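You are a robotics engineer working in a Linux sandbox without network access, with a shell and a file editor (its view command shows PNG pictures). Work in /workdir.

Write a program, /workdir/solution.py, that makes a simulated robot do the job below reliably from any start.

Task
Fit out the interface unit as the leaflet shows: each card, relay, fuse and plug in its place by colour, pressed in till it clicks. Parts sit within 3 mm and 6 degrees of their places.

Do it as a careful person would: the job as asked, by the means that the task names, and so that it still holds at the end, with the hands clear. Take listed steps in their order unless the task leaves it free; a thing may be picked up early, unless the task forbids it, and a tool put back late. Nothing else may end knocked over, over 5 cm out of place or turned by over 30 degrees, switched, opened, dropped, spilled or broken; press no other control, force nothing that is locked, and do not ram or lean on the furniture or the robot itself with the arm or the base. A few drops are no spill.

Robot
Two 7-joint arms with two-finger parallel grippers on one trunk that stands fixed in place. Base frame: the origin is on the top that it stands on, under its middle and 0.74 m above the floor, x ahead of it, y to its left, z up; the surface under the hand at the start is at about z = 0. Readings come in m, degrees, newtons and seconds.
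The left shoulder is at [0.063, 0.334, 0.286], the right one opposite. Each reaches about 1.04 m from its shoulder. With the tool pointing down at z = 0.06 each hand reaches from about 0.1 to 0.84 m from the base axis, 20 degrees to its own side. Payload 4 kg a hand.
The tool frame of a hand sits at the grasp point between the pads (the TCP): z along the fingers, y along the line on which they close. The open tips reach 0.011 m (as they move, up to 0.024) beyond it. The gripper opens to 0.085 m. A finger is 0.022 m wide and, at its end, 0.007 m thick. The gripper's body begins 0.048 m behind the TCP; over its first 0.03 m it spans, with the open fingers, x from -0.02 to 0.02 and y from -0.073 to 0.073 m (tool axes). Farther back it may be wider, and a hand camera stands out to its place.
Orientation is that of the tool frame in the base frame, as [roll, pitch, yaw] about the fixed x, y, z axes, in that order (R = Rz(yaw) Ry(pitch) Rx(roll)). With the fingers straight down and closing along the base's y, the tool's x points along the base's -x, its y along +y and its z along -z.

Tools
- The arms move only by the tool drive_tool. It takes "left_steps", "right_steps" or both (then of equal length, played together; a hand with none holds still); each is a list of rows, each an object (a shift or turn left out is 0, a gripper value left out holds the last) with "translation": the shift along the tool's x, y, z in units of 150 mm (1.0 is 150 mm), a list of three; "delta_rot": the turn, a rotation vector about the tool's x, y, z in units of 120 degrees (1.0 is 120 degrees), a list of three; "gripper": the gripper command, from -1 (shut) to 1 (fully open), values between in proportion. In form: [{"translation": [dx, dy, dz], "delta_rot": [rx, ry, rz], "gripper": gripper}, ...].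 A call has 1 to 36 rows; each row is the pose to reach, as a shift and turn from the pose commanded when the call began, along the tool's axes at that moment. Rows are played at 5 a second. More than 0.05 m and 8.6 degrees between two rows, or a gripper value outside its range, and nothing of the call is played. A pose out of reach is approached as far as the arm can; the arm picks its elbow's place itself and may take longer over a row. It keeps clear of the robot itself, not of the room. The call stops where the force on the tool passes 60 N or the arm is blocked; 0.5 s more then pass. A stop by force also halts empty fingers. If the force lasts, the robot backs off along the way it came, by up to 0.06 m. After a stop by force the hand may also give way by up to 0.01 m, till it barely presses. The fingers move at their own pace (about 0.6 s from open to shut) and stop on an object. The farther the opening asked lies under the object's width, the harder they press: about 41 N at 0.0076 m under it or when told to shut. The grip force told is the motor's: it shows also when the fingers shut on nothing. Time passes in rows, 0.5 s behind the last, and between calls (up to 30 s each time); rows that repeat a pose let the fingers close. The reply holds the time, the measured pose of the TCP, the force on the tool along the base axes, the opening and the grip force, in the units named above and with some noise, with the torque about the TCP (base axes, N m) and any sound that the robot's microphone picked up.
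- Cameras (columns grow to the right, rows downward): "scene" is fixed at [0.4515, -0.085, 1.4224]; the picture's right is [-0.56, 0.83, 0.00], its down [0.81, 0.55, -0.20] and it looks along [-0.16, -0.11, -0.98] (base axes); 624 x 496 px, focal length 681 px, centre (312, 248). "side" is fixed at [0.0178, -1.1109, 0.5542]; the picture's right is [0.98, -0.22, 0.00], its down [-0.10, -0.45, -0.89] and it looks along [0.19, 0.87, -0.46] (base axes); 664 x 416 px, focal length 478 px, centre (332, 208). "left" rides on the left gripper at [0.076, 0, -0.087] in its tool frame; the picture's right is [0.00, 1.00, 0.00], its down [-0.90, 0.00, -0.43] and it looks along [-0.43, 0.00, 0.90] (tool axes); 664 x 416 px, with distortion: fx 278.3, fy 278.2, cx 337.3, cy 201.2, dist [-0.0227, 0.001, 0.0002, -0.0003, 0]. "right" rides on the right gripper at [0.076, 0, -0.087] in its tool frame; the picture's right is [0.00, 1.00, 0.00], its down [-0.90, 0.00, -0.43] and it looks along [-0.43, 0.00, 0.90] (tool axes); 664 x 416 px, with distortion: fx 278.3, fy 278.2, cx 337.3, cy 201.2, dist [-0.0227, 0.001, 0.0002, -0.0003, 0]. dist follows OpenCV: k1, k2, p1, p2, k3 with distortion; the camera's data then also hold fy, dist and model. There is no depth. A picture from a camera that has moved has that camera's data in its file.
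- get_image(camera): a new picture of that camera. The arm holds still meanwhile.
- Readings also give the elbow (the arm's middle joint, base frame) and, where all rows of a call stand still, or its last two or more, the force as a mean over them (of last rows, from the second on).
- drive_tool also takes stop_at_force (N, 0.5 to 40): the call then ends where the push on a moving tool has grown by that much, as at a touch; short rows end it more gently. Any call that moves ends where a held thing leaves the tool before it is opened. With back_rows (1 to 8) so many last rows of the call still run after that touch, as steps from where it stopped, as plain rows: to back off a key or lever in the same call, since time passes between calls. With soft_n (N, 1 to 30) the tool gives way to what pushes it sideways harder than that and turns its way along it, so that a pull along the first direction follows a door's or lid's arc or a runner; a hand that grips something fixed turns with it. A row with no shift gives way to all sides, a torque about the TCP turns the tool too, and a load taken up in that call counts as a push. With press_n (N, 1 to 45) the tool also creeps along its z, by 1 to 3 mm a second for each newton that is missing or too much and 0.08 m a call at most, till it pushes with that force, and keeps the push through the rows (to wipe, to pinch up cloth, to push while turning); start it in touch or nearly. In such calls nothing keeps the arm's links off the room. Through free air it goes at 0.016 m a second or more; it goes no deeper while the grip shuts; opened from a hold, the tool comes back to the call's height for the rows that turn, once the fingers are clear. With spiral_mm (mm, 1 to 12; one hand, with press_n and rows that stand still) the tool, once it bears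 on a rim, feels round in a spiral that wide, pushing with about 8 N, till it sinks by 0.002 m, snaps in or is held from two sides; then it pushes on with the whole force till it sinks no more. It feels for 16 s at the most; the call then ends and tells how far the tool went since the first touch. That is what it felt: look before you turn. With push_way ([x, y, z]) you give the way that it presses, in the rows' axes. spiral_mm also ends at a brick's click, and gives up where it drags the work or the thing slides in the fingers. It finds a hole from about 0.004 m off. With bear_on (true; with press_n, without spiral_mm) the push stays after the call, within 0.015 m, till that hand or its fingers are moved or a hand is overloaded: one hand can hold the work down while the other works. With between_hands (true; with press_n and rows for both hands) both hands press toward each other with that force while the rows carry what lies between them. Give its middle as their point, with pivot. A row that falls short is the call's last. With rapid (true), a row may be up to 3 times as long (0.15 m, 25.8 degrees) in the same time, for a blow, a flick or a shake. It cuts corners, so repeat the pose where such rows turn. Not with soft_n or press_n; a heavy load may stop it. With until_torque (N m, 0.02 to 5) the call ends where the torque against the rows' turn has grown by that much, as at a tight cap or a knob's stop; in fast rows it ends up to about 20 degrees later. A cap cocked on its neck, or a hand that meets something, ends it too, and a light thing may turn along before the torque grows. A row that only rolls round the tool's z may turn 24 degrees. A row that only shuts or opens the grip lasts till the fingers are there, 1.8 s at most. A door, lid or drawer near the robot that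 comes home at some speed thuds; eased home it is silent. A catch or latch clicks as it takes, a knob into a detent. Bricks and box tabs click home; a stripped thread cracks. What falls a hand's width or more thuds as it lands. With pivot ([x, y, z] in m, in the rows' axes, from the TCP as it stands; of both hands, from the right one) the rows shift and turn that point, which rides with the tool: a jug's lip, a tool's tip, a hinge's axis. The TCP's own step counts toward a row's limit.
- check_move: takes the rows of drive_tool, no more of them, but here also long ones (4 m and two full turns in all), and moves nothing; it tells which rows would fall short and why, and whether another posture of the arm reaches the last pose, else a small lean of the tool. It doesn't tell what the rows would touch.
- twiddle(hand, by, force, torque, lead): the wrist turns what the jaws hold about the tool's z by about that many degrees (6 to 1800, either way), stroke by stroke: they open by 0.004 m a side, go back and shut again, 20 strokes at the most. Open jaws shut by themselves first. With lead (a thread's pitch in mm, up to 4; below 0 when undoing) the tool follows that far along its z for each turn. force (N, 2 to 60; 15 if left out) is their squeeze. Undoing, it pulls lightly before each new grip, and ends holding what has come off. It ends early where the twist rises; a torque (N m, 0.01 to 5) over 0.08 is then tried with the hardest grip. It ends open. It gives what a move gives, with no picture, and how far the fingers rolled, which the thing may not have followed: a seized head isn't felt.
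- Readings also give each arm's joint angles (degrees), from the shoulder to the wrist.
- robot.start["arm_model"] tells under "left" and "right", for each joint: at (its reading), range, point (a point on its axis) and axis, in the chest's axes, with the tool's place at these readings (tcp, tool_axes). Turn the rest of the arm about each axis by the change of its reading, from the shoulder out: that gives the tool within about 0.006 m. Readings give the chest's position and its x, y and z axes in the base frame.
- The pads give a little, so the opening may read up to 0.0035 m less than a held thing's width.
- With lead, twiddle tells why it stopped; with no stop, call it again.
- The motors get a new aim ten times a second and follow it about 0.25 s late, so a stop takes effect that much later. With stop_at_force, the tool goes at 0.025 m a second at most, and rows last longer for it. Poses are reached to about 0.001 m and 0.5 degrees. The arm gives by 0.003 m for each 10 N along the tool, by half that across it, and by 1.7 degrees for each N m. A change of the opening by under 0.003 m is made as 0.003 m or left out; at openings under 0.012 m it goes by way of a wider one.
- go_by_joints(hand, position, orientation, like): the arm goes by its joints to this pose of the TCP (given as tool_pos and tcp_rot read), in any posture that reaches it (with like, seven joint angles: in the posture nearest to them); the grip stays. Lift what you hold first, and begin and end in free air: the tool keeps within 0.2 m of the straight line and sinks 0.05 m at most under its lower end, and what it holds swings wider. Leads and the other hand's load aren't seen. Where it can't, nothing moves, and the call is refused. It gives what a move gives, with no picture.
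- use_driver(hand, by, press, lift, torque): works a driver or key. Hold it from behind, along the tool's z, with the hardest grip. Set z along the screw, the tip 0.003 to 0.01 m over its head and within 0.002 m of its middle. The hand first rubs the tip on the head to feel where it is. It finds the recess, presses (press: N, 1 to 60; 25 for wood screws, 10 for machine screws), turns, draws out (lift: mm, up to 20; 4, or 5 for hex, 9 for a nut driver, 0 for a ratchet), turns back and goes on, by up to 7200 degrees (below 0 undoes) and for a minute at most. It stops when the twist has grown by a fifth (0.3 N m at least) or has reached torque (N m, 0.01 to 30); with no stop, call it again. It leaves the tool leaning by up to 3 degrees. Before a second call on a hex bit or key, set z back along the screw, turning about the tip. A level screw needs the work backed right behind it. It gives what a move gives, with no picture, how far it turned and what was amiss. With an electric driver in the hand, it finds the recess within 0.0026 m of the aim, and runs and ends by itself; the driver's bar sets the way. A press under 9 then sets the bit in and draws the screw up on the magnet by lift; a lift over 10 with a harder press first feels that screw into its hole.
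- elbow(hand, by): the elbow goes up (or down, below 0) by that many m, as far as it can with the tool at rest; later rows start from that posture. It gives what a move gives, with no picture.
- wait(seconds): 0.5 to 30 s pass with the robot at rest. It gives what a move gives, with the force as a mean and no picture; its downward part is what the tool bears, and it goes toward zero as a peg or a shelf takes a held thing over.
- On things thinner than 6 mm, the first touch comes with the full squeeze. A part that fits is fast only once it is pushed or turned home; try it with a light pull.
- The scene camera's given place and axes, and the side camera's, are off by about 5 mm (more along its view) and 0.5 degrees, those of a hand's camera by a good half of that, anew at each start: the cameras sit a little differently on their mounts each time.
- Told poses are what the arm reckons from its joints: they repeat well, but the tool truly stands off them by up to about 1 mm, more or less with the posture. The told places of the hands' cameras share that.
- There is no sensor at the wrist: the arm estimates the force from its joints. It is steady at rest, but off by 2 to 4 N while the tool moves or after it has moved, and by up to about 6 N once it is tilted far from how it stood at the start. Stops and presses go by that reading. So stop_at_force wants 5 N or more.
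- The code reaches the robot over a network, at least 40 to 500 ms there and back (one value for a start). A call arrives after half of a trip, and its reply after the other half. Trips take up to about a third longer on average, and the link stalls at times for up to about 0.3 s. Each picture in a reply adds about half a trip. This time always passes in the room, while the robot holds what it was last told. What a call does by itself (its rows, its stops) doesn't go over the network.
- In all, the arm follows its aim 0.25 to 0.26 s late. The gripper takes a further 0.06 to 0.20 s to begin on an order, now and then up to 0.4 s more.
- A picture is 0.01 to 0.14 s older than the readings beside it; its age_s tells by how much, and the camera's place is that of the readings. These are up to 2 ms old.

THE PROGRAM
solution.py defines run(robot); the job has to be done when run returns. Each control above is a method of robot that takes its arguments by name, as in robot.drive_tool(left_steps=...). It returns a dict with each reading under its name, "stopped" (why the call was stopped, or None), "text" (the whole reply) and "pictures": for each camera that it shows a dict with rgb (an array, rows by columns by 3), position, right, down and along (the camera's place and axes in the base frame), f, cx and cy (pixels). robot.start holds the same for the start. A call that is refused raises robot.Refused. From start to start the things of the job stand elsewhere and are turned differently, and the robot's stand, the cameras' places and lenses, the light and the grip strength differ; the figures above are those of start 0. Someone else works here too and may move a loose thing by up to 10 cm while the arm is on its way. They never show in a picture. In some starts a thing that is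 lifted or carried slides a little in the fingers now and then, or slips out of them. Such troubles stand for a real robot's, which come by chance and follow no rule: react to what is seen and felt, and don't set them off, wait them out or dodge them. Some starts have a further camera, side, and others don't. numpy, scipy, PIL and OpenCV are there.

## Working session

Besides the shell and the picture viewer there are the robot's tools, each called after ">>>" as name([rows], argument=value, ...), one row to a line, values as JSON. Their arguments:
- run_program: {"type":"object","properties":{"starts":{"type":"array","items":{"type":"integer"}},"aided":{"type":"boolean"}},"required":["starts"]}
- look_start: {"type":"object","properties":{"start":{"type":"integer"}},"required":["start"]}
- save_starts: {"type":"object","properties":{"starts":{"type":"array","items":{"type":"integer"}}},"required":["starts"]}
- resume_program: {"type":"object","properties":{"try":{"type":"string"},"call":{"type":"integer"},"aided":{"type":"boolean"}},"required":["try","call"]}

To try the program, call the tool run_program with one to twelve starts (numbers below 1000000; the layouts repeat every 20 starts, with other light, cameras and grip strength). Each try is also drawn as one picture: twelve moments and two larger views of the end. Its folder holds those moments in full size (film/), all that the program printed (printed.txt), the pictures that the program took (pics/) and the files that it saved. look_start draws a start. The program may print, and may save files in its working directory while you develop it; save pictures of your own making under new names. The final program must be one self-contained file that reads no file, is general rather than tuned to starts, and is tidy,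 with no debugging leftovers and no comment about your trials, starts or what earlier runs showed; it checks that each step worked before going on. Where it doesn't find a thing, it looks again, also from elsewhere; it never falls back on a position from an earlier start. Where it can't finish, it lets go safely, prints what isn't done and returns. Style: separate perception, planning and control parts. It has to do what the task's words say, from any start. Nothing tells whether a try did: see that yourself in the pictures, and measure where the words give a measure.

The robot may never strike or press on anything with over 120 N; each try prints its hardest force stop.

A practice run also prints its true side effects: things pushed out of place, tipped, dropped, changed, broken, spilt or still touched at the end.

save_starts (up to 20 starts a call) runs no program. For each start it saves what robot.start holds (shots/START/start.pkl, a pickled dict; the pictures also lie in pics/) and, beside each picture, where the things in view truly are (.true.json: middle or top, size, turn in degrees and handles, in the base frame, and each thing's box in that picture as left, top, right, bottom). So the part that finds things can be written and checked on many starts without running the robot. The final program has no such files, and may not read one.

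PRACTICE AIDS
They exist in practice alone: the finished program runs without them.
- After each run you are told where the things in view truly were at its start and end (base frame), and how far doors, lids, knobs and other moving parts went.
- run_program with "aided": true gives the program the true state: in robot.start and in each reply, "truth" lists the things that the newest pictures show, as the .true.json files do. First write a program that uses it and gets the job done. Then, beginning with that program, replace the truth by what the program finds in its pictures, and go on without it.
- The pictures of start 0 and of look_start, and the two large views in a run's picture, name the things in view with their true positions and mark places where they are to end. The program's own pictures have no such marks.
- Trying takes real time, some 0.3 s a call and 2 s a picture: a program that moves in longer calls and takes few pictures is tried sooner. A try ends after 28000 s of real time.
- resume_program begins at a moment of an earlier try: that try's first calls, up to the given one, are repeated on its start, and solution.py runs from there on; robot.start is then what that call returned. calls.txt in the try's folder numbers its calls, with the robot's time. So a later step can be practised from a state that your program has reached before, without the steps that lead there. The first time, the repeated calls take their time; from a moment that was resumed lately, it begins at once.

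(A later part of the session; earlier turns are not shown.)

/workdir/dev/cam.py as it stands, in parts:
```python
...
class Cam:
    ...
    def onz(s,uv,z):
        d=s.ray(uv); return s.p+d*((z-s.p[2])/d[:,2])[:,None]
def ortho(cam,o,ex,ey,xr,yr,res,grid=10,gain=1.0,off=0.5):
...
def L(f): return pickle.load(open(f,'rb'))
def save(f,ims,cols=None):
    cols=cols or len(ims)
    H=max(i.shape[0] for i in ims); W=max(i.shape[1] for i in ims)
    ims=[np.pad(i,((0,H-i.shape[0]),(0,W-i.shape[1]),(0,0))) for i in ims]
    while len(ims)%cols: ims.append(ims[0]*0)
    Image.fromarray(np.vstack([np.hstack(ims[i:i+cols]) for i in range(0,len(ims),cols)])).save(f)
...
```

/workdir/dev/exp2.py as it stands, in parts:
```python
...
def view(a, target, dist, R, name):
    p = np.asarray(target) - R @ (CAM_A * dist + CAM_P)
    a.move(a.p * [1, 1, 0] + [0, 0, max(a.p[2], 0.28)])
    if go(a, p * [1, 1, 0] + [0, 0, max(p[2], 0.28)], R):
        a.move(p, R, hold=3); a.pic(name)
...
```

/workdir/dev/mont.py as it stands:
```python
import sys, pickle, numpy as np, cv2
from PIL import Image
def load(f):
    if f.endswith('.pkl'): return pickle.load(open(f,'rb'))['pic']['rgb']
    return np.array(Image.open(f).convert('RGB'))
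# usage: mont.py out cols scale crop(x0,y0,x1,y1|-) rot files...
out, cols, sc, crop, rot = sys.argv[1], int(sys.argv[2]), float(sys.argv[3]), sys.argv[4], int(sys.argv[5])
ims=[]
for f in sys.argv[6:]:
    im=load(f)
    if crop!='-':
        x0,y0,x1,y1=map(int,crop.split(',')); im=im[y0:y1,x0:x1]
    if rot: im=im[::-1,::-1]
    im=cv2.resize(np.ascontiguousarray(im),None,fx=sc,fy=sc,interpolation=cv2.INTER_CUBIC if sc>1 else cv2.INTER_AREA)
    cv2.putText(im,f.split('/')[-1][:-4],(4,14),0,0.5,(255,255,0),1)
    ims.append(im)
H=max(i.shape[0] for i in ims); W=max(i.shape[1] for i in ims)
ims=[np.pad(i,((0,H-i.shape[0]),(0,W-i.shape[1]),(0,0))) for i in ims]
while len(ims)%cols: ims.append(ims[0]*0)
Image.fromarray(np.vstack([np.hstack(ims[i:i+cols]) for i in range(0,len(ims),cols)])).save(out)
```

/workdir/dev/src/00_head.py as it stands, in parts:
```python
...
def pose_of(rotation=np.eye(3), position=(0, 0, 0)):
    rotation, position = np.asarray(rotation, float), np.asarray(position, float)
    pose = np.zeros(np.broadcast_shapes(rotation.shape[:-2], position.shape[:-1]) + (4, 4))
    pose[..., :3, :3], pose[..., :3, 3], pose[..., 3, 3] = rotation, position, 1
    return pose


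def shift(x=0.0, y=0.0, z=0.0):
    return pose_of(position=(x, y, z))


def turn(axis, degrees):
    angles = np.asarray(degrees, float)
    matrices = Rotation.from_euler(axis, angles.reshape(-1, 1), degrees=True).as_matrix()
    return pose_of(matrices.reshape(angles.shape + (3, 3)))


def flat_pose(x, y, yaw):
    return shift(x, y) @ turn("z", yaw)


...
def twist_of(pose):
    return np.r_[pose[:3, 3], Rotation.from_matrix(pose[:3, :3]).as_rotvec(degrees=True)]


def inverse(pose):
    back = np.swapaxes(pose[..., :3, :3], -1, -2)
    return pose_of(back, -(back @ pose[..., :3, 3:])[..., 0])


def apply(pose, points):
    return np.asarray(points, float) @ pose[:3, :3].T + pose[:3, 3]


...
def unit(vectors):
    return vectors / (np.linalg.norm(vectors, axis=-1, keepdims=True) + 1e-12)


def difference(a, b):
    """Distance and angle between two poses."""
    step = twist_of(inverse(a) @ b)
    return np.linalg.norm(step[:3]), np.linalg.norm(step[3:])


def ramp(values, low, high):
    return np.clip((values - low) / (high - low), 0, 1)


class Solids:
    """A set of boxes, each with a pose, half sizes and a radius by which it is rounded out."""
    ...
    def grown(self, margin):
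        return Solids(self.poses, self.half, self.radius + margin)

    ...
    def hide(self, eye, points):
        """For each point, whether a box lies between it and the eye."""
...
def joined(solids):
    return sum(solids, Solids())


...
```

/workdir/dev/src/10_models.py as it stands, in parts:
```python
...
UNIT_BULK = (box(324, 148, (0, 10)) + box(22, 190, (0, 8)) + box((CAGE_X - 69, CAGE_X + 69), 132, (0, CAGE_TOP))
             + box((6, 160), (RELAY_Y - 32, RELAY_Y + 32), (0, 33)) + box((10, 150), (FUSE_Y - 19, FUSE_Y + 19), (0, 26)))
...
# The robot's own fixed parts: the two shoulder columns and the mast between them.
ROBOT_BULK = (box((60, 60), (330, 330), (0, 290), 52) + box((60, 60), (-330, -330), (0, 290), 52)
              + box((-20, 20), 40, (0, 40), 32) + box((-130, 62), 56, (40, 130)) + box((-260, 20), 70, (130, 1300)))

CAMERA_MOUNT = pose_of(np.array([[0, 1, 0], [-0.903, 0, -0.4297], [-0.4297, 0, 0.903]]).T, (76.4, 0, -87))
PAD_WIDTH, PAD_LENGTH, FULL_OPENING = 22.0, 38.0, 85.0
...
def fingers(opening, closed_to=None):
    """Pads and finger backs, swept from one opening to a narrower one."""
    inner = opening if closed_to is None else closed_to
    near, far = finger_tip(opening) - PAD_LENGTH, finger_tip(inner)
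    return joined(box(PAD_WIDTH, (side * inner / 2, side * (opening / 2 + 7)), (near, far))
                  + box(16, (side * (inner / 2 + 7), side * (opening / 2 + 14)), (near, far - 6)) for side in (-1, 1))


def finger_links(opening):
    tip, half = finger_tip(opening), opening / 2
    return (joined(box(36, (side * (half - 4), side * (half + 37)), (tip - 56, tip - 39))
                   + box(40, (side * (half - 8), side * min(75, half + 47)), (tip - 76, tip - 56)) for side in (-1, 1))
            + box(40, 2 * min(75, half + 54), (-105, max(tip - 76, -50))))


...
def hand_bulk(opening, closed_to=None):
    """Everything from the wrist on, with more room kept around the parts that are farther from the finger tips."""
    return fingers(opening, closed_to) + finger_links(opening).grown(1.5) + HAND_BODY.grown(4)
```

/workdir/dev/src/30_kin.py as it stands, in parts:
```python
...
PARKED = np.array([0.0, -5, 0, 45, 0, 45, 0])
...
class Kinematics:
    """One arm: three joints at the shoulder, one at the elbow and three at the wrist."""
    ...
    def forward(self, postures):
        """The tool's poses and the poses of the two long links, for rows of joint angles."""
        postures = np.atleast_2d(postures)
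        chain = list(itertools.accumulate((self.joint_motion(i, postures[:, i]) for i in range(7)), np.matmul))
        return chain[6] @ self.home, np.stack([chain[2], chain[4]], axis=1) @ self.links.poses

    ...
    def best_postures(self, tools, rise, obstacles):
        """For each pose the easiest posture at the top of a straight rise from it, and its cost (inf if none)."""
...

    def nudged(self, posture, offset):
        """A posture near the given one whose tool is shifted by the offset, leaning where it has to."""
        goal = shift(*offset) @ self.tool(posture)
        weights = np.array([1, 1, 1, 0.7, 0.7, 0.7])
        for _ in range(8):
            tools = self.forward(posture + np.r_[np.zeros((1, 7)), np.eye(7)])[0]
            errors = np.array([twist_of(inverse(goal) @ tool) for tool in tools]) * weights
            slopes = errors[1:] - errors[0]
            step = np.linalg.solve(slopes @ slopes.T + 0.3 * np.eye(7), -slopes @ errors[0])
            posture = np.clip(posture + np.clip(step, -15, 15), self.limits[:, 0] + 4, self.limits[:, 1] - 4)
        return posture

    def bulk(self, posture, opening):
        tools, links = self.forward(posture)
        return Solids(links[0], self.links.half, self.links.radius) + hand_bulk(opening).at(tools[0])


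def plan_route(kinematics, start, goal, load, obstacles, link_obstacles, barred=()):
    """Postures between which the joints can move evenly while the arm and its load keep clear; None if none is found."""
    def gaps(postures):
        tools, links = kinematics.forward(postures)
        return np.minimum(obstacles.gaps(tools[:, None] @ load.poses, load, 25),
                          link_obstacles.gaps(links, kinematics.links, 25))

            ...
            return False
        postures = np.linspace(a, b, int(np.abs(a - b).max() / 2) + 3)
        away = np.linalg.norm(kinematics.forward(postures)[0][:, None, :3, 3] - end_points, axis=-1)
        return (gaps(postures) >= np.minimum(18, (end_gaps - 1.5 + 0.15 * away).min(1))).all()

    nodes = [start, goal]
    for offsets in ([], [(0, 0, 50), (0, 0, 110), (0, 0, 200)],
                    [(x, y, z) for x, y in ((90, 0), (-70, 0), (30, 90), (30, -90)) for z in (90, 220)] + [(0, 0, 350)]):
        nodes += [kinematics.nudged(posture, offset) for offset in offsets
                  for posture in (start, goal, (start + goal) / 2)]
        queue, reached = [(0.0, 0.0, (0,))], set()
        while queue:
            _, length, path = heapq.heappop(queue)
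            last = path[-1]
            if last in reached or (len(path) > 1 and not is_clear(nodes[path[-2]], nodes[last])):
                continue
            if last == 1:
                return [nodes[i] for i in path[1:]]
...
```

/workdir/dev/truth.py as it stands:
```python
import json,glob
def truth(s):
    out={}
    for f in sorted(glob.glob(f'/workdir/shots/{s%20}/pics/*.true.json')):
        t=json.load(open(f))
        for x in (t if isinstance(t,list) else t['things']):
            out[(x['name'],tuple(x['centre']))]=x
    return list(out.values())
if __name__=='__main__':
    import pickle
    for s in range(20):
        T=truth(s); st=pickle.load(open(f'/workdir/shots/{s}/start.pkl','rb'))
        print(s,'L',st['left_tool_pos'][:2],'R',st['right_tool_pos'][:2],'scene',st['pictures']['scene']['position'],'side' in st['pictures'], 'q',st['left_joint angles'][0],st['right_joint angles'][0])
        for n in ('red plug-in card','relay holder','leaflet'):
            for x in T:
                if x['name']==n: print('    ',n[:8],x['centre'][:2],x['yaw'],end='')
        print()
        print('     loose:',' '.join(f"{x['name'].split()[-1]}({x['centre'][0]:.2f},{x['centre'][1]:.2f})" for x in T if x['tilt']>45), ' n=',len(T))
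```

View /workdir/view/orth20.png

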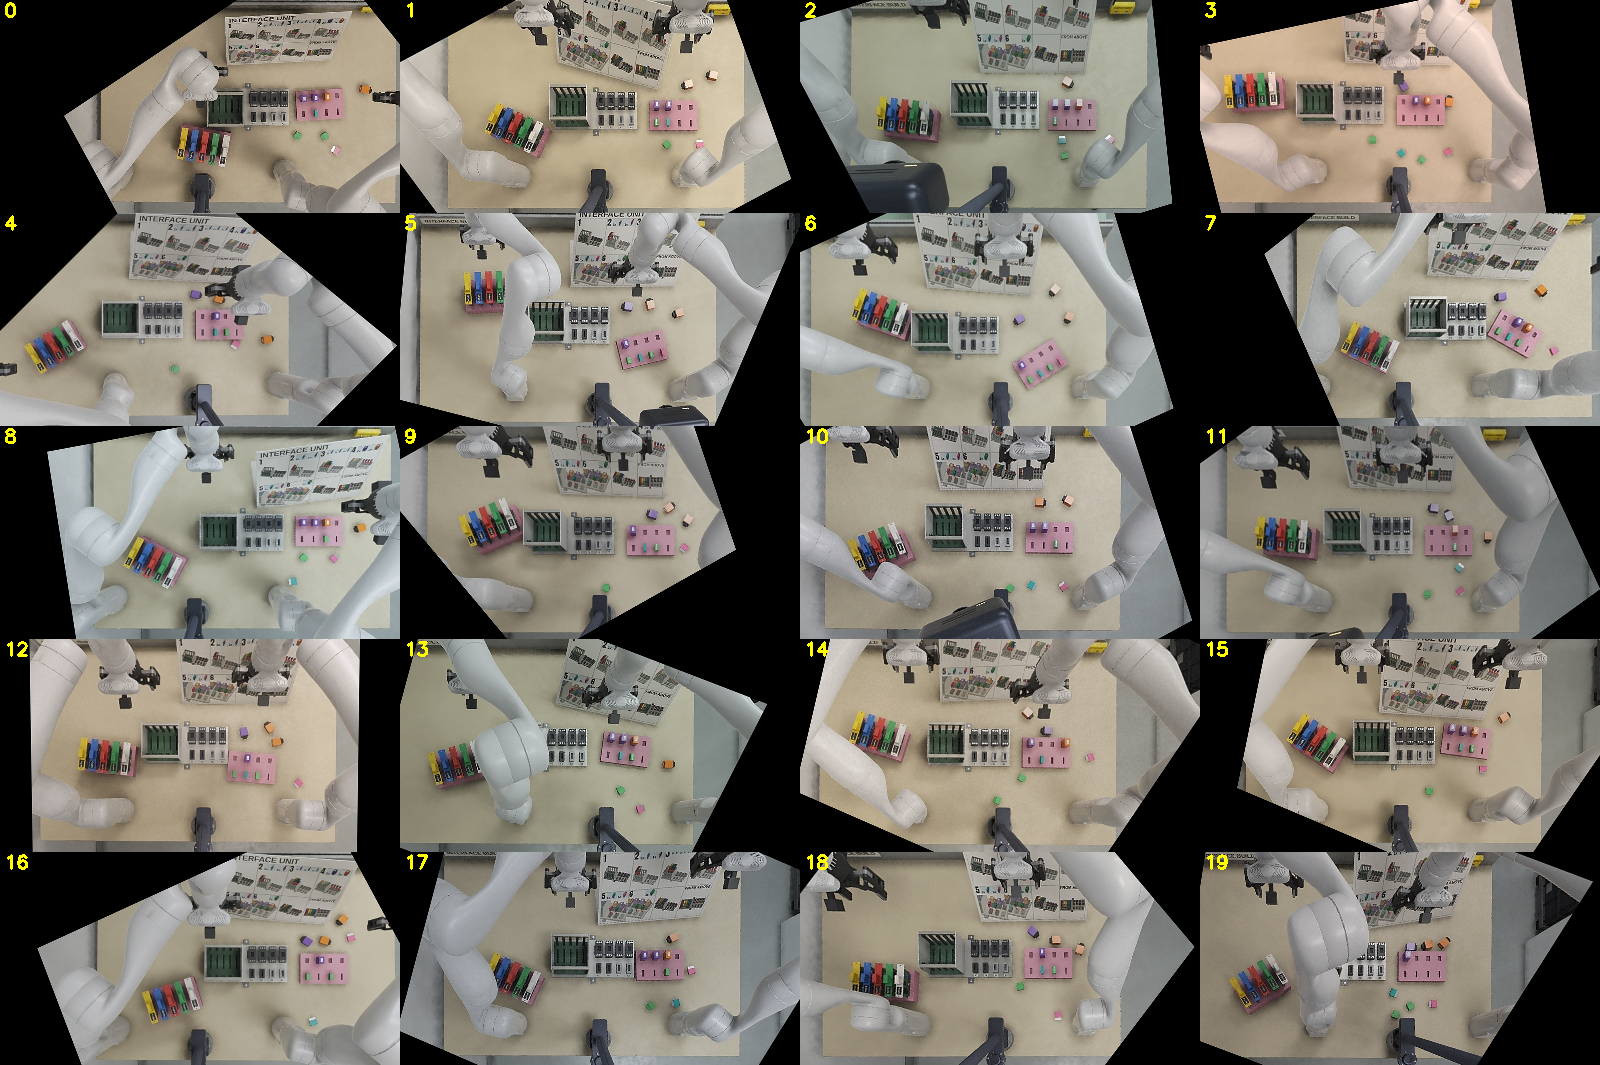

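```bash
cd /workdir; python3 dev/mont.py view/side.png 3 0.8 - 0 shots/0/pics/000_side.png shots/7/pics/000_side.png shots/8/pics/000_left.png shots/16/pics/000_left.png shots/4/pics/000_left.png shots/19/pics/000_side.png; cat runs/007_start2/calls.txt | head -30; cat dev/exp4.py | head -80
```

```text
1 1.5 s drive_tool
2 4.3 s go_by_joints
3 5.8 s drive_tool
4 7.4 s drive_tool
5 7.7 s get_image
6 9.3 s drive_tool
7 11.2 s drive_tool
8 11.6 s get_image
9 13.9 s drive_tool
10 14.3 s get_image
11 17.2 s drive_tool
12 18.4 s drive_tool
13 20.4 s drive_tool
14 21.6 s drive_tool
15 21.9 s get_image
16 24.9 s drive_tool
17 28.1 s drive_tool
18 30.9 s drive_tool
19 33.7 s drive_tool
20 36.5 s drive_tool
21 39.3 s drive_tool
22 40.3 s drive_tool
23 40.6 s get_image
24 42.6 s drive_tool
25 44.0 s drive_tool
26 44.4 s get_image
27 47.0 s go_by_joints
28 48.0 s drive_tool
29 49.6 s drive_tool
30 50.0 s get_image
def go(a, p, R, like=None):
    kw = {} if like is None else {'like': like}
    r = a.robot.go_by_joints(hand=a.hand, position=list(map(float, p)), orientation=list(Rot.from_matrix(R).as_euler('xyz', degrees=True)), **kw)
    a.take(r); print(a.hand, 'go', np.round(p, 3), np.round((a.p - p) * 1000, 1), a.q, r['stopped'], r['clock']); return r
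def extra(r):
    return {k: v for k, v in r.items() if not k.startswith(('left_', 'right_', 'chest', 'left j', 'right j')) and k not in ('text', 'truth', 'pictures')}
def press(a, n, spiral=None, rows=3):
    kw = {'spiral_mm': spiral} if spiral else {}
    p0 = a.p.copy()
    r = a.robot.drive_tool(**{a.hand + '_steps': [{}] * rows}, press_n=n, push_way=list(a.R.T @ [0, 0, -1]), **kw); a.take(r)
    print('PRESS', n, spiral, np.round((a.p - p0) * 1000, 1), a.f, a.w, extra(r))
def fine(a, p, R):
    for i in range(3): a.move(p, R, hold=1)
def U(x, y, z): return np.array([319.35 + y, 18.9 - x, z]) / 1000
def run(robot):
    L, R = Arm(robot, 'left'), Arm(robot, 'right')
    R.move([0.42, -0.4, 0.3], DOWN)
    for (cx, cy), slot, off in (((0.258, 0.3555), 0, [0, 0, 0]), ((0.250, 0.276), 1, [0.001, 0.002, 0])):
        T = Rz(-6 + 90) @ DOWN
        go(L, np.array([cx, cy, 0.3]), T); L.grip(0.045)
        L.move([cx, cy, 0.16], T); L.pic(f'c{slot}a'); L.move([cx, cy, 0.1315], T, hold=2); L.grip(0); L.pic(f'c{slot}b')
        L.move([cx, cy, 0.26], T, step=0.02); L.pic(f'c{slot}c')
        T = Rz(90) @ DOWN; p = U(-92 + (slot - 2) * 25.4, 0, 245) + off
        L.move(p + [0, 0, 0.015], T); fine(L, p, T); L.pic(f'c{slot}d')
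        for z in (0.2, 0.15): print(extra(L.move([p[0], p[1], z], T, step=0.005, stop_at_force=10)))
        for n in (10, 20, 30, 40): press(L, n, rows=10)
        L.move(L.p + [0, 0, 0.008]); L.pic(f'c{slot}e')
        L.grip(0.045); L.move(L.p + [0, 0, 0.12]); L.pic(f'c{slot}f')
    L.move([0.35, 0.4, 0.3])
    # a standing relay, 1 mm off
    T = Rz(90) @ DOWN; p = np.array([0.332, -0.299, 0.055])
    go(R, p + [0, 0, 0.15], T); R.grip(0.045); R.move(p, T, hold=2); R.grip(0); R.move(p + [0, 0, 0.08], T)
    p = U(20, 34, 32 + 47 + 2) + [0.001, 0.001, 0]
    R.move(p + [0, 0, 0.05], T); fine(R, p, T); R.pic('r0'); press(R, 15, 3); press(R, 25); press(R, 35); R.pic('r1')
    R.grip(0.045); R.move(R.p + [0, 0, 0.15]); R.pic('r2')
    # the lying teal fuse: blade towards +x
    u = np.array([-np.cos(np.radians(1)), -np.sin(np.radians(1)), 0]); n = np.array([0, 0, 1.]); al = np.radians(50)
    z = -np.cos(al) * n - np.sin(al) * u; x = np.sin(al) * n - np.cos(al) * u; T = np.c_[x, np.cross(z, x), z]
    print(robot.check_move(right_steps=R.rows([0.2, -0.238, 0.03], T, 0.1, 20))['text'])
    # the lying pink fuse: yaw 40
    u = -np.array([np.cos(np.radians(40)), np.sin(np.radians(40)), 0]); print(u)
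    print(robot.check_move(right_steps=R.rows([0.205, -0.428, 0.03], T, 0.1, 20))['text'])
    # the lying relay
    u = np.array([np.cos(np.radians(60)), np.sin(np.radians(60)), 0])
    z = -np.cos(al) * n - np.sin(al) * u; x = np.sin(al) * n - np.cos(al) * u; T = np.c_[x, np.cross(z, x), z]
    c = np.array([0.428, -0.26, 0.0105])
    p = c + u * 0.004 - z * 0.023 + x * 0.011; p[2] = 0.003 + 0.023 * np.cos(al) + 0.011 * np.sin(al)
    go(R, p + [-0.1, 0, 0.25], T); R.move(p - z * 0.06, T); R.pic('l0'); R.move(p, T, step=0.01, hold=2, stop_at_force=10); R.grip(0); R.pic('l1')
    inhand_R = R.R.T @ np.c_[n, np.cross(u, n), u]; inhand_p = R.R.T @ (c - u * 0.022 - R.p)
    R.move(p + [-0.08, 0, 0.13], T); R.pic('l2')
    Tp = Rz(-90); T = Tp @ inhand_R.T; p = U(140, 34, 34) - T @ inhand_p
    go(R, p + [0, 0, 0.15], T); fine(R, p, T); R.pic('l3'); press(R, 15, 3); press(R, 25); press(R, 35); R.pic('l4')
    R.grip(0.045); R.move(R.p - T[:, 2] * 0.08); R.pic('l5')
```

View /workdir/view/side.png

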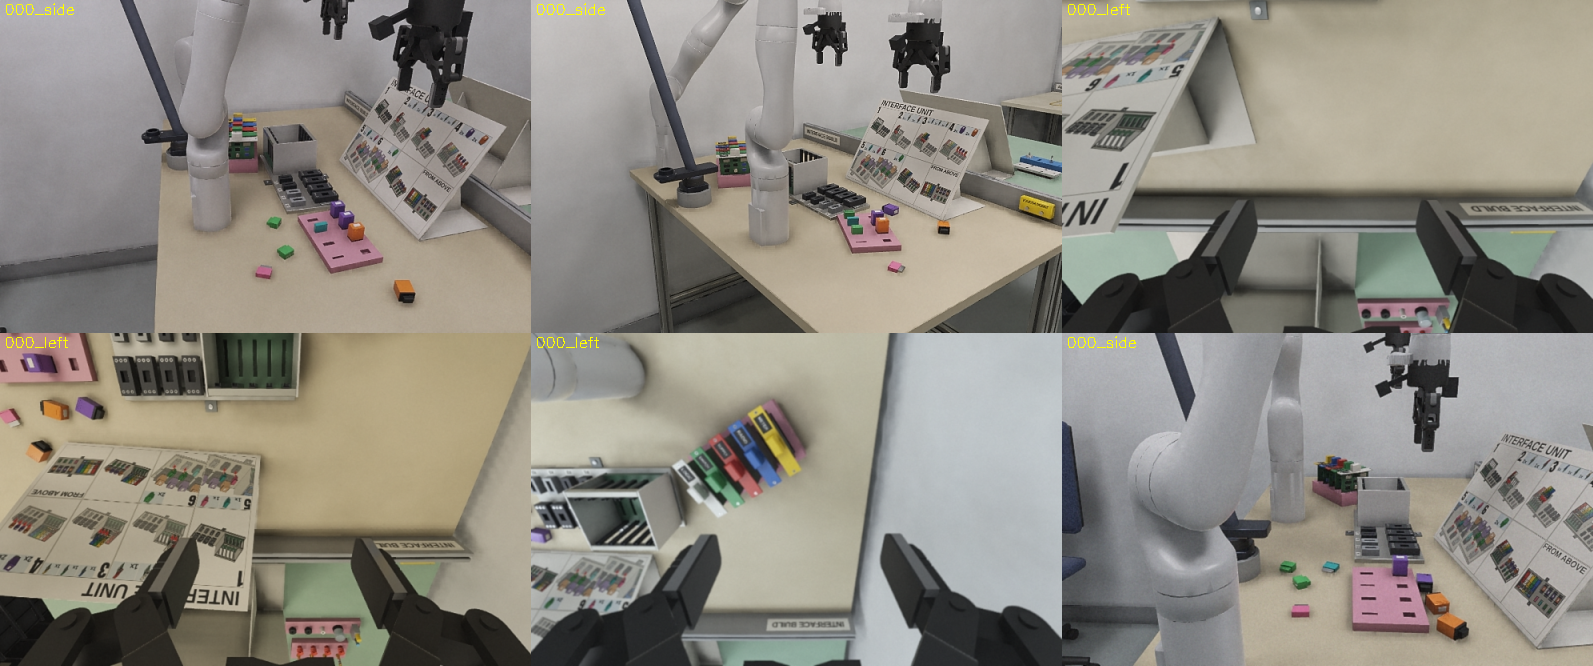

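```bash
cd /workdir; python3 - <<'EOF'
import sys; sys.path.insert(0,'dev')
from cam import *
c=Cam(L('shots/0/start.pkl')['pictures']['side'])
print(c.onz(np.array([[10,279],[150,258]])/0.8,-0.74), c.onz(np.array([[163,113],[340,107],[155,330]])/0.8,0))
c=Cam(L('shots/7/start.pkl')['pictures']['side'])
print(c.onz(np.array([[540-531,328],[660-531,300]])/0.8,-0.74), c.onz(np.array([[632-531,172],[790-531,140]])/0.8,0))
for s in (0,7,19,3):
    c=Cam(L(f'shots/{s}/start.pkl')['pictures']['side']) if 'side' in L(f'shots/{s}/start.pkl')['pictures'] else None
    print(s,c.p)
import cv2
ims=[]
for s in (0,7,19,3):
    c=Cam(L(f'shots/{s}/start.pkl')['pictures']['side'])
    ims.append(ortho(c,(0,0,0),(1,0,0),(0,0,-1),(-300,200),(-600,20),1.2,grid=50))
save('view/mast.png',ims,4)
EOF
```

```text
[[-0.85707811  0.45818901 -0.74      ]
 [-0.22447509  0.46617733 -0.74      ]] [[-0.07213703  0.50217975  0.        ]
 [ 0.69703437  0.41154068  0.        ]
 [-0.06946139 -0.62729778  0.        ]]
[[-0.41595998  0.76493693 -0.74      ]
 [ 0.07419245  0.66096881 -0.74      ]] [[-0.05881919  0.38853613  0.        ]
 [ 0.66040359  0.4213669   0.        ]]
0 [ 0.0178 -1.1109  0.5542]
7 [-0.4963 -1.2187  0.5303]
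19 [ 0.2312 -0.7117  0.3857]
3 [-0.361  -1.0786  1.1736]
```

View /workdir/view/mast.png

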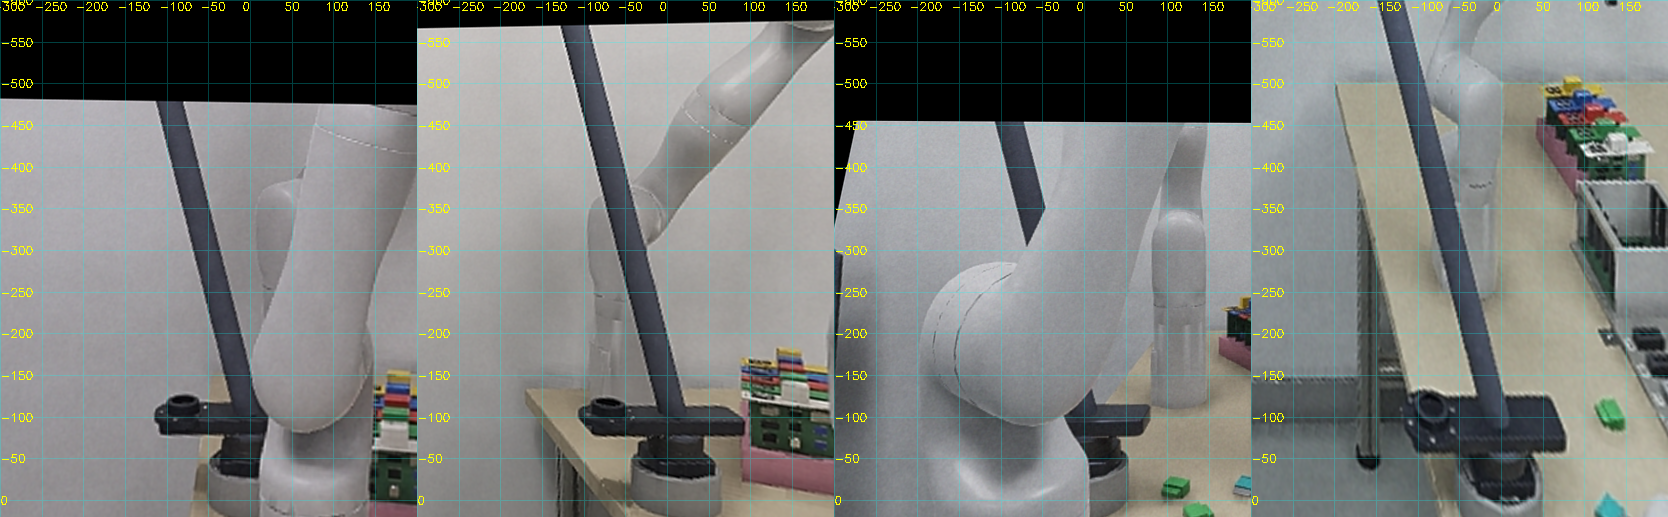

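```bash
cd /workdir; python3 - <<'EOF'
import sys; sys.path.insert(0,'dev')
from cam import *
c=Cam(L('shots/16/start.pkl')['pictures']['left'])
print(c.onz(np.array([[529,366-333],[458,528-333]])/0.8,0))
c=Cam(L('shots/4/start.pkl')['pictures']['left'])
print(c.onz(np.array([[888-531,336-333],[852-531,606-333]])/0.8,0))
ims=[L(f'shots/{s}/start.pkl')['pictures'][k]['rgb'] for s,k in ((0,'side'),(7,'side'),(16,'scene'),(8,'scene'))]
save('view/wall.png',ims,2)
EOF
```

```text
[[ 3.35258503e-01  4.37982399e-01 -5.55111512e-17]
 [ 7.05478179e-01  4.31198023e-01 -5.55111512e-17]]
[[0.00849027 0.81467626 0.        ]
 [0.70061052 0.82076353 0.        ]]
```

View /workdir/view/wall.png

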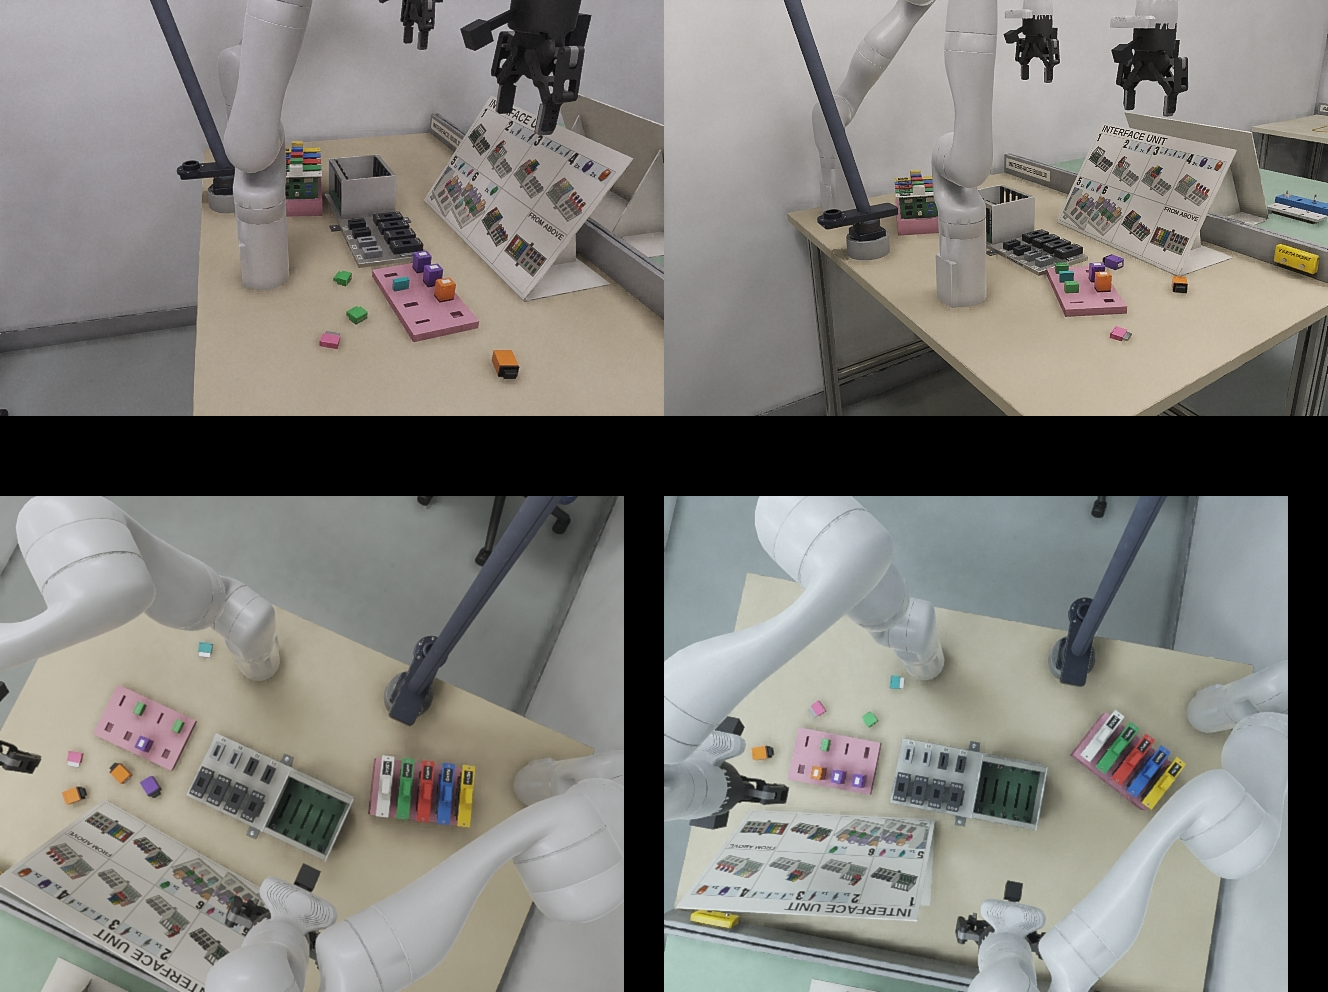

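```bash
cd /workdir; python3 - <<'EOF'
import sys; sys.path.insert(0,'dev')
from cam import *
c=Cam(L('shots/16/start.pkl')['pictures']['scene'])
print(c.onz(np.array([[596,527-496],[522,682-496]]),-0.74), c.onz(np.array([[592,748-496],[490,960-496]]),0))
c=Cam(L('shots/8/start.pkl')['pictures']['scene'])
print(c.onz(np.array([[1207-664,500-496],[1190-664,650-496]]),-0.74), c.onz(np.array([[1252-664,665-496],[1220-664,920-496]]),0))
c=Cam(L('shots/0/start.pkl')['pictures']['side'])
print(c.onz(np.array([[3,352],[193,328]]),-0.74))
EOF
```

```text
[[-1.11184326  0.45354304 -0.74      ]
 [-0.4380612   0.42345592 -0.74      ]] [[-0.08157805  0.41375018  0.        ]
 [ 0.42471648  0.38110013  0.        ]]
[[-0.88597433  0.5272623  -0.74      ]
 [-0.299589    0.5576359  -0.74      ]] [[-0.06087173  0.42574954  0.        ]
 [ 0.52384942  0.44553421  0.        ]]
[[-0.88546967  0.44745203 -0.74      ]
 [-0.20184672  0.42815806 -0.74      ]]
```

```bash
cd /workdir; python3 - <<'EOF'
import re
p='dev/src/10_models.py'; s=open(p).read()
old=s[s.index("ROBOT_BULK = ("):s.index("CAMERA_MOUNT =")]
new='''ROBOT_BULK = (joined(box(0, (y, y), (0, 290), 52).at(shift(60)) for y in (-330, 330))
              + joined(box(70, 70, (0, 50), 2).at(turn("z", yaw)) + box(96, 40, (0, 50), 2).at(turn("z", 2 * yaw))
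                       for yaw in (0, 45))
              + box((-115, 78), 56, (50, 112)) + box(0, 0, (0, 1100), 24).at(shift(z=100) @ turn("y", -13.5)))

'''
s=s.replace(old,new); open(p,'w').write(s)

p='dev/src/30_kin.py'; s=open(p).read()
old=s[s.index("    def nudged("):s.index("    def bulk(")]
new='''    def reaching(self, posture, goal):
        """The posture near the given one that brings the tool to the goal, leaning where it has to."""
        weights = np.array([1, 1, 1, 0.7, 0.7, 0.7])
        for _ in range(8):
            tools = self.forward(posture + np.r_[np.zeros((1, 7)), np.eye(7)])[0]
            errors = np.array([twist_of(inverse(goal) @ tool) for tool in tools]) * weights
            slopes = errors[1:] - errors[0]
            step = np.linalg.solve(slopes @ slopes.T + 0.3 * np.eye(7), -slopes @ errors[0])
            posture = np.clip(posture + np.clip(step, -15, 15), self.limits[:, 0] + 3, self.limits[:, 1] - 1)
        return posture

'''
s=s.replace(old,new)
s=s.replace('''        nodes += [kinematics.nudged(posture, offset) for offset in offsets
''','''        nodes += [kinematics.reaching(posture, shift(*offset) @ kinematics.tool(posture)) for offset in offsets
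''')
open(p,'w').write(s)
EOF
cat > dev/src/20_view.py <<'EOF'
# ======================================================================================================================
# Perception: pictures
# ======================================================================================================================


def camera_pose(picture):
    axes = np.array([picture["right"], picture["down"], picture["along"]], float).T
    return pose_of(Rotation.from_matrix(axes).as_matrix(), 1000 * np.array(picture["position"], float))


@dataclass(eq=False)
class Camera:
    """What is learnt about a hand camera: its lens, how it truly sits on its mount, and its colour cast."""
    focal: np.ndarray
    centre: np.ndarray
    distortion: np.ndarray
    size: np.ndarray
    correction: np.ndarray = field(default_factory=lambda: np.eye(4))
    gains: np.ndarray = field(default_factory=lambda: np.ones(3))

    @classmethod
    def of(cls, picture):
        return cls(np.array([picture["f"], picture.get("fy", picture["f"])]),
                   np.array([picture["cx"], picture["cy"]]) - 0.5, np.array(picture.get("dist", np.zeros(5))),
                   np.array(picture["rgb"].shape[1::-1]))

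    def pixels(self, points):
        """Where points given in the camera's frame show; those far outside the picture are kept outside."""
        x, y = np.moveaxis(np.clip(points[..., :2] / np.maximum(points[..., 2:], 1e-3), -2, 2), -1, 0)
        k1, k2, p1, p2, k3 = self.distortion
        r2 = x * x + y * y
        stretch = 1 + r2 * (k1 + r2 * (k2 + r2 * k3))
        return self.centre + self.focal * np.stack([x * stretch + 2 * p1 * x * y + p2 * (r2 + 2 * x * x),
                                                    y * stretch + 2 * p2 * x * y + p1 * (r2 + 2 * y * y)], axis=-1)

    def frames(self, pixels, border=0):
        return ((pixels >= border) & (pixels <= self.size - 1 - border)).all(-1)


@dataclass(eq=False)
class View:
    """A picture from a hand camera, with the hand as it stood."""
    camera: Camera
    image: np.ndarray
    told_pose: np.ndarray
    tool: np.ndarray
    opening: float

    @property
    def pose(self):
        return self.told_pose @ self.camera.correction

    @property
    def eye(self):
        return self.pose[:3, 3]

    @cached_property
    def hand(self):
        return (fingers(self.opening) + finger_links(self.opening)).at(self.tool)

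    def pixels(self, points):
        return self.camera.pixels(apply(inverse(self.pose), points))

    def sample(self, image, pixels, smooth=cv2.INTER_LINEAR):
        return cv2.remap(image, pixels.astype(np.float32), None, smooth)

    def sees(self, points, blockers=Solids(), border=3):
        """For each point, whether it is in the picture and hidden neither by the hand nor by the blockers."""
        seen = self.camera.frames(self.pixels(points), border)
        seen[seen] = ~(self.hand.grown(1.5) + blockers).hide(self.eye, points[seen])
        return seen


EOF
cat > dev/src/32_look.py <<'EOF'
# ======================================================================================================================
# Planning: where to look from
# ======================================================================================================================

VIEW_DIRECTIONS = [(0, 0)] + [(azimuth, slant) for slant in (14, 28, 42) for azimuth in range(0, 360, 45)]
VIEW_POSES = np.array([turn("z", azimuth) @ turn("y", slant) @ turn("z", roll - azimuth) @ turn("x", 180)
                       for azimuth, slant in VIEW_DIRECTIONS for roll in range(0, 360, 30)])


def plan_views(arm, points, distance, obstacles, blockers, earlier=(), line=-UP):
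    """Postures, best first, in which the camera sees the points along about the given line and unlike earlier views."""
    cameras = shift(*points.mean(0)) @ VIEW_POSES @ shift(z=-distance) @ turn("x", -8)
    tools = cameras @ inverse(CAMERA_MOUNT)
    postures, costs = arm.kinematics.best_postures(tools, 0, obstacles)
    bulk = hand_bulk(arm.opening)
    costs[obstacles.gaps(tools[:, None] @ bulk.poses, bulk) < 22] = np.inf
    costs += np.abs(postures - arm.posture).max(1) / 90
    costs += np.degrees(np.arccos(np.clip(VIEW_POSES[:, :3, 2] @ unit(line), -1, 1))) / 22
    own = fingers(arm.opening) + finger_links(arm.opening)
    for i in np.flatnonzero(np.isfinite(costs)):
        seen = (arm.camera.frames(arm.camera.pixels(apply(inverse(cameras[i]), points)), 15)
                & ~(own.grown(5).at(tools[i]) + blockers).hide(cameras[i, :3, 3], points))
        costs[i] += 12 * (1 - seen.mean())
        costs[i] += sum(5 * ramp(difference(cameras[i], view.pose)[1], 100, 20) for view in earlier)
    return [(costs[i], postures[i], tools[i]) for i in np.argsort(costs)[:6] if np.isfinite(costs[i])]


EOF
cat > dev/src/40_arm.py <<'EOF'
# ======================================================================================================================
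# Control: one arm
# ======================================================================================================================


class Setback(Exception):
    """A step did not work out; the bench has to be looked at again before the next attempt."""


class Arm:
    """One arm with its hand and camera, driven in this program's units."""

    def __init__(self, robot, side):
        self.robot, self.side = robot, side
        start = robot.start
        chest = pose_of(np.array(start["chest axes"], float).T, 1000 * np.array(start["chest position"]))
        self.kinematics = Kinematics(start["arm_model"][side], chest)
        self.camera = Camera.of(start["pictures"][side])
        self.read(start)

    def read(self, reply):
        rotation = Rotation.from_euler("xyz", reply[f"{self.side}_tcp_rot"], degrees=True).as_matrix()
        self.pose = pose_of(rotation, 1000 * np.array(reply[f"{self.side}_tool_pos"]))
        self.posture = np.array(reply[f"{self.side}_joint angles"], float)
        self.opening = 1000 * reply[f"{self.side}_grip_width"]
        self.force = np.array(reply[f"{self.side}_wrist_force"], float)
        return reply

    def drive(self, rows, **options):
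        return self.read(self.robot.drive_tool(**{f"{self.side}_steps": rows}, **options))

    def view_of(self, picture):
        return View(self.camera, picture["rgb"].astype(np.float32), camera_pose(picture), self.pose, self.opening)

    def picture(self):
        return self.view_of(self.robot.get_image(camera=self.side)["pictures"][self.side])

    def swing(self, posture):
        """Moves the joints evenly to a posture. Tells whether the robot took the order."""
        legs = int(np.abs(posture - self.posture)[:6].max() / 50) + 1
        for step in np.linspace(self.posture, posture, legs + 1)[1:]:
            pose = self.kinematics.tool(step)
            angles = Rotation.from_matrix(pose[:3, :3]).as_euler("xyz", degrees=True)
            try:
                reply = self.read(self.robot.go_by_joints(hand=self.side, position=(pose[:3, 3] / 1000).tolist(),
                                                          orientation=angles.tolist(), like=step.tolist()))
            except self.robot.Refused:
                return False
            if reply["stopped"]:
                raise Setback(f"the {self.side} arm was stopped on its way: {reply['stopped']}")
        return True

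    def rows_to(self, pose, stride):
        step = twist_of(inverse(self.pose) @ pose)
        count = int(max(np.linalg.norm(step[:3]) / stride, np.linalg.norm(step[3:]) / 4)) + 1
        return [{"translation": (step[:3] * share / 150).tolist(), "delta_rot": (step[3:] * share / 120).tolist()}
                for share in np.linspace(0, 1, min(count, 36) + 1)[1:]]

    def move(self, pose, stride=20.0, **options):
        """Moves the tool along a straight line. Tells whether it arrived."""
        reply = self.drive(self.rows_to(pose, stride), **options)
        distance, angle = difference(self.pose, pose)
        return not reply["stopped"] and distance < 2.5 and angle < 1.5

    def open_to(self, opening):
        self.drive([{"gripper": float(np.clip(2 * opening / FULL_OPENING - 1, -1, 1))}])

    def bulk(self):
        return self.kinematics.bulk(self.posture, self.opening)


EOF
cat > dev/collect.py <<'EOF'
import pickle, time
def truth_things(reply):
    return reply.get('truth') or []
def travel(arm, posture, obstacles):
    barred=[]
    for k in range(4):
        t=time.process_time()
        route=plan_route(arm.kinematics, arm.posture, posture, hand_bulk(arm.opening), obstacles, obstacles, barred)
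        if route is None: print('no route'); return False
        for step in route:
            a=arm.posture
            if not arm.swing(step):
                print('refused',np.round(arm.posture),np.round(step)); barred.append(np.r_[arm.posture,step]); break
            if np.abs(arm.posture-step).max()>3: print('posture off',np.round(arm.posture-step,1))
        else: return True
    return False
def run(robot):
    import sys
    sys.path.insert(0,'/workdir/dev')
    arms={s:Arm(robot,s) for s in ('left','right')}
    T=ALL_TRUTH[min(range(20),key=lambda s:np.abs(np.array(STARTS[s])-np.r_[robot.start['left_tool_pos'],robot.start['right_tool_pos']]).sum())]
    uy=T['unit_y']
    solids=ROBOT_BULK+box((-100,900),3000,(-100,0))+box((-500,1000),(max(435,uy+600),2000),(-100,1500))+box((700,900),3000,(0,300))
    unit_pose=flat_pose(320,uy,-90)
    things=UNIT_BULK.at(unit_pose).grown(10)
    loose=[]
    for t in T['things']:
        pose=flat_pose(t['centre'][0]*1000,t['centre'][1]*1000,t['yaw'])
        if t['name']=='leaflet':
            things+=box(420,(-97,97),(0,10)).at(pose)+box(420,(0,120),(0,325)).at(pose@shift(0,-97)@turn('x',-36)); leaf=pose
        elif t['name']=='relay holder': things+=box(190,120,(0,52)).at(pose); holder=pose
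        elif t['name']=='red plug-in card': things+=box(200,120,(0,128)).at(pose); rack=pose
        elif t['tilt']>45: loose.append(np.array(t['centre'])*1000)
    out=[]
    def look(side,points,dist,name,earlier=(),line=-UP):
        arm=arms[side]; other=arms['left' if side=='right' else 'right']
        parked=np.r_[PARKED[:4],other.posture[4],PARKED[5],other.posture[6]]
        if np.abs(other.posture-parked).max()>8: travel(other,parked,solids+things+arm.bulk())
        obs=solids+things+other.bulk()
        t=time.process_time()
        plans=plan_views(arm,points,dist,obs,ROBOT_BULK+things[:0],earlier,line)
        for cost,posture,tool in plans:
            if travel(arm,arm.kinematics.reaching(posture,tool),obs): break
        else: print('NO VIEW',name); return None
        r=robot.get_image(camera=side); pic=r['pictures'][side]
        out.append(dict(name=name,side=side,pic=pic,tool=arm.pose,opening=arm.opening,truth=r.get('truth')))
        print(name,side,'cost %.1f'%cost,np.round(arm.posture),'cpu %.2f'%(time.process_time()-t))
        return arm.view_of(pic)
    def grid(x,y,w,l,z=0): return np.array([(x+a*w/2,y+b*l/2,z) for a in np.linspace(-1,1,5) for b in np.linspace(-1,1,5)])
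    look('right',grid(310,0,300,760),440,'mid')
    look('right',grid(300,uy-330,480,400),440,'right')
    look('right',grid(130,uy-200,200,400),420,'near')
    vs=[]
    for i in range(3): vs.append(look('right',grid(320,uy-40,140,240,30),250,'calR%d'%i,[v for v in vs if v]))
    if 'holder' in dir(): look('right',grid(*holder[:2,3],140,140,30),220,'holder')
    for i,p in enumerate(loose): look('right',grid(p[0],p[1],40,40,10),200,'part%d'%i)
    look('right',apply(leaf@shift(0,-97)@turn('x',-36),np.array([(x,0,z) for x in (-200,0,200) for z in (10,150,310)])),330,'leaf',line=(leaf@turn('x',-36))[:3,1])
    look('left',grid(280,uy+270,400,360,80),380,'left')
    look('left',grid(*rack[:2,3],160,160,106),230,'rack')
    vs=[]
    for i in range(3): vs.append(look('left',grid(320,uy+20,140,280,50),260,'calL%d'%i,[v for v in vs if v]))
    pickle.dump(out,open('views.pkl','wb'))
EOF
cat > dev/build.py <<'EOF'
import sys,glob
src=''.join(open(f).read() for f in sorted(glob.glob('/workdir/dev/src/*.py'))).rstrip('\n')+'\n'
open('/workdir/dev/sol.py','w').write(src)
if len(sys.argv)>1:
    for f in sys.argv[1:]:
        if f!='final': src+='\n\n'+open(f).read()
    open('/workdir/solution.py','w').write(src)
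print(len(src.splitlines()),'lines')
EOF
python3 - <<'EOF'
import sys,pickle; sys.path.insert(0,'/workdir/dev')
from truth import truth
# approximate unit y, read off the rectified scene pictures
px=[248,593,995,1343,143,570,955,1447,243,569,970,1368,187,545,972,1397,246,591,963,1345]
A=[];S=[]
for s in range(20):
    st=pickle.load(open(f'/workdir/shots/{s}/start.pkl','rb'))
    S.append(list(st['left_tool_pos'])+list(st['right_tool_pos']))
    T=[{k:t[k] for k in ('name','centre','yaw','tilt')} for t in truth(s)]
    if s==6: T.append(dict(name='relay holder',centre=[0.14,-0.16,0.008],yaw=-60,tilt=0))
    A.append(dict(things=T,unit_y=800-4*(px[s]%400)))
print([a['unit_y'] for a in A])
open('/workdir/dev/alltruth.py','w').write('ALL_TRUTH=%r\nSTARTS=%r\n'%(A,[[float(x) for x in s] for s in S]))
EOF
python3 dev/build.py dev/alltruth.py dev/collect.py
```

```text
[-192, 28, 20, 228, 228, 120, 180, -188, -172, 124, 120, 128, 52, 220, 112, 12, -184, 36, 148, 220]
697 lines
```

>>> run_program(starts=[0], aided=true)

```text
start 0: the program ran to its end; ended at 0 s after 0 calls; force stops 0; side effects: none; picture: runs/008_start0/film.png
truly, at the start (base frame, m): red plug-in card middle [0.176, -0.005, 0.067], turned -100.0 degrees; white plug-in card middle [0.163, -0.084, 0.067], turned -100.0 degrees; yellow plug-in card middle [0.19, 0.074, 0.067], turned -100.0 degrees; green plug-in card middle [0.169, -0.044, 0.067], turned -100.0 degrees; blue plug-in card middle [0.183, 0.034, 0.067], turned -100.0 degrees; orange relay middle [0.363, -0.489, 0.03], turned -86.0 degrees; purple relay middle [0.357, -0.397, 0.03], turned -86.0 degrees; purple relay middle [0.36, -0.443, 0.03], turned -86.0 degrees; orange relay middle [0.391, -0.653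, 0.011], turned 77.0 degrees; pink fuse middle [0.146, -0.535, 0.005], turned 64.0 degrees; teal fuse middle [0.296, -0.448, 0.022], turned -86.0 degrees; green terminal plug middle [0.203, -0.379, 0.008], turned 142.0 degrees; green terminal plug middle [0.202, -0.488, 0.008], turned 117.0 degrees; relay holder middle [0.33, -0.468, 0.008], turned -86.0 degrees; leaflet middle [0.595, -0.299, 0.133], turned -87.0 degrees
truly, at the end (base frame, m): red plug-in card middle [0.176, -0.005, 0.067], turned -100.0 degrees; white plug-in card middle [0.163, -0.084, 0.067], turned -100.0 degrees; yellow plug-in card middle [0.19, 0.074, 0.067], turned -100.0 degrees; green plug-in card middle [0.169, -0.044, 0.067], turned -100.0 degrees; blue plug-in card middle [0.183, 0.034, 0.067], turned -100.0 degrees; orange relay middle [0.363, -0.489, 0.03], turned -86.0 degrees; purple relay middle [0.357, -0.397, 0.03], turned -86.0 degrees; purple relay middle [0.36, -0.443, 0.03], turned -86.0 degrees; orange relay middle [0.391, -0.653, 0.011], turned 77.0 degrees; pink fuse middle [0.146, -0.535, 0.005], turned 64.0 degrees; teal fuse middle [0.296, -0.448, 0.022], turned -86.0 degrees; green terminal plug middle [0.203, -0.379, 0.008], turned 142.0 degrees; green terminal plug middle [0.202, -0.488, 0.008], turned 117.0 degrees; relay holder middle [0.33, -0.468, 0.008], turned -86.0 degrees; leaflet middle [0.595, -0.299, 0.133], turned -87.0 degrees
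no route
NO VIEW mid
no route
NO VIEW right
no route
NO VIEW near
no route
NO VIEW calR0
no route
NO VIEW calR1
no route
NO VIEW calR2
no route
NO VIEW holder
no route
NO VIEW part0
no route
NO VIEW part1
no route
NO VIEW part2
no route
NO VIEW part3
no route
NO VIEW leaf
no route
NO VIEW left
no route
NO VIEW rack
no route
NO VIEW calL0
no route
NO VIEW calL1
no route
NO VIEW calL2
```

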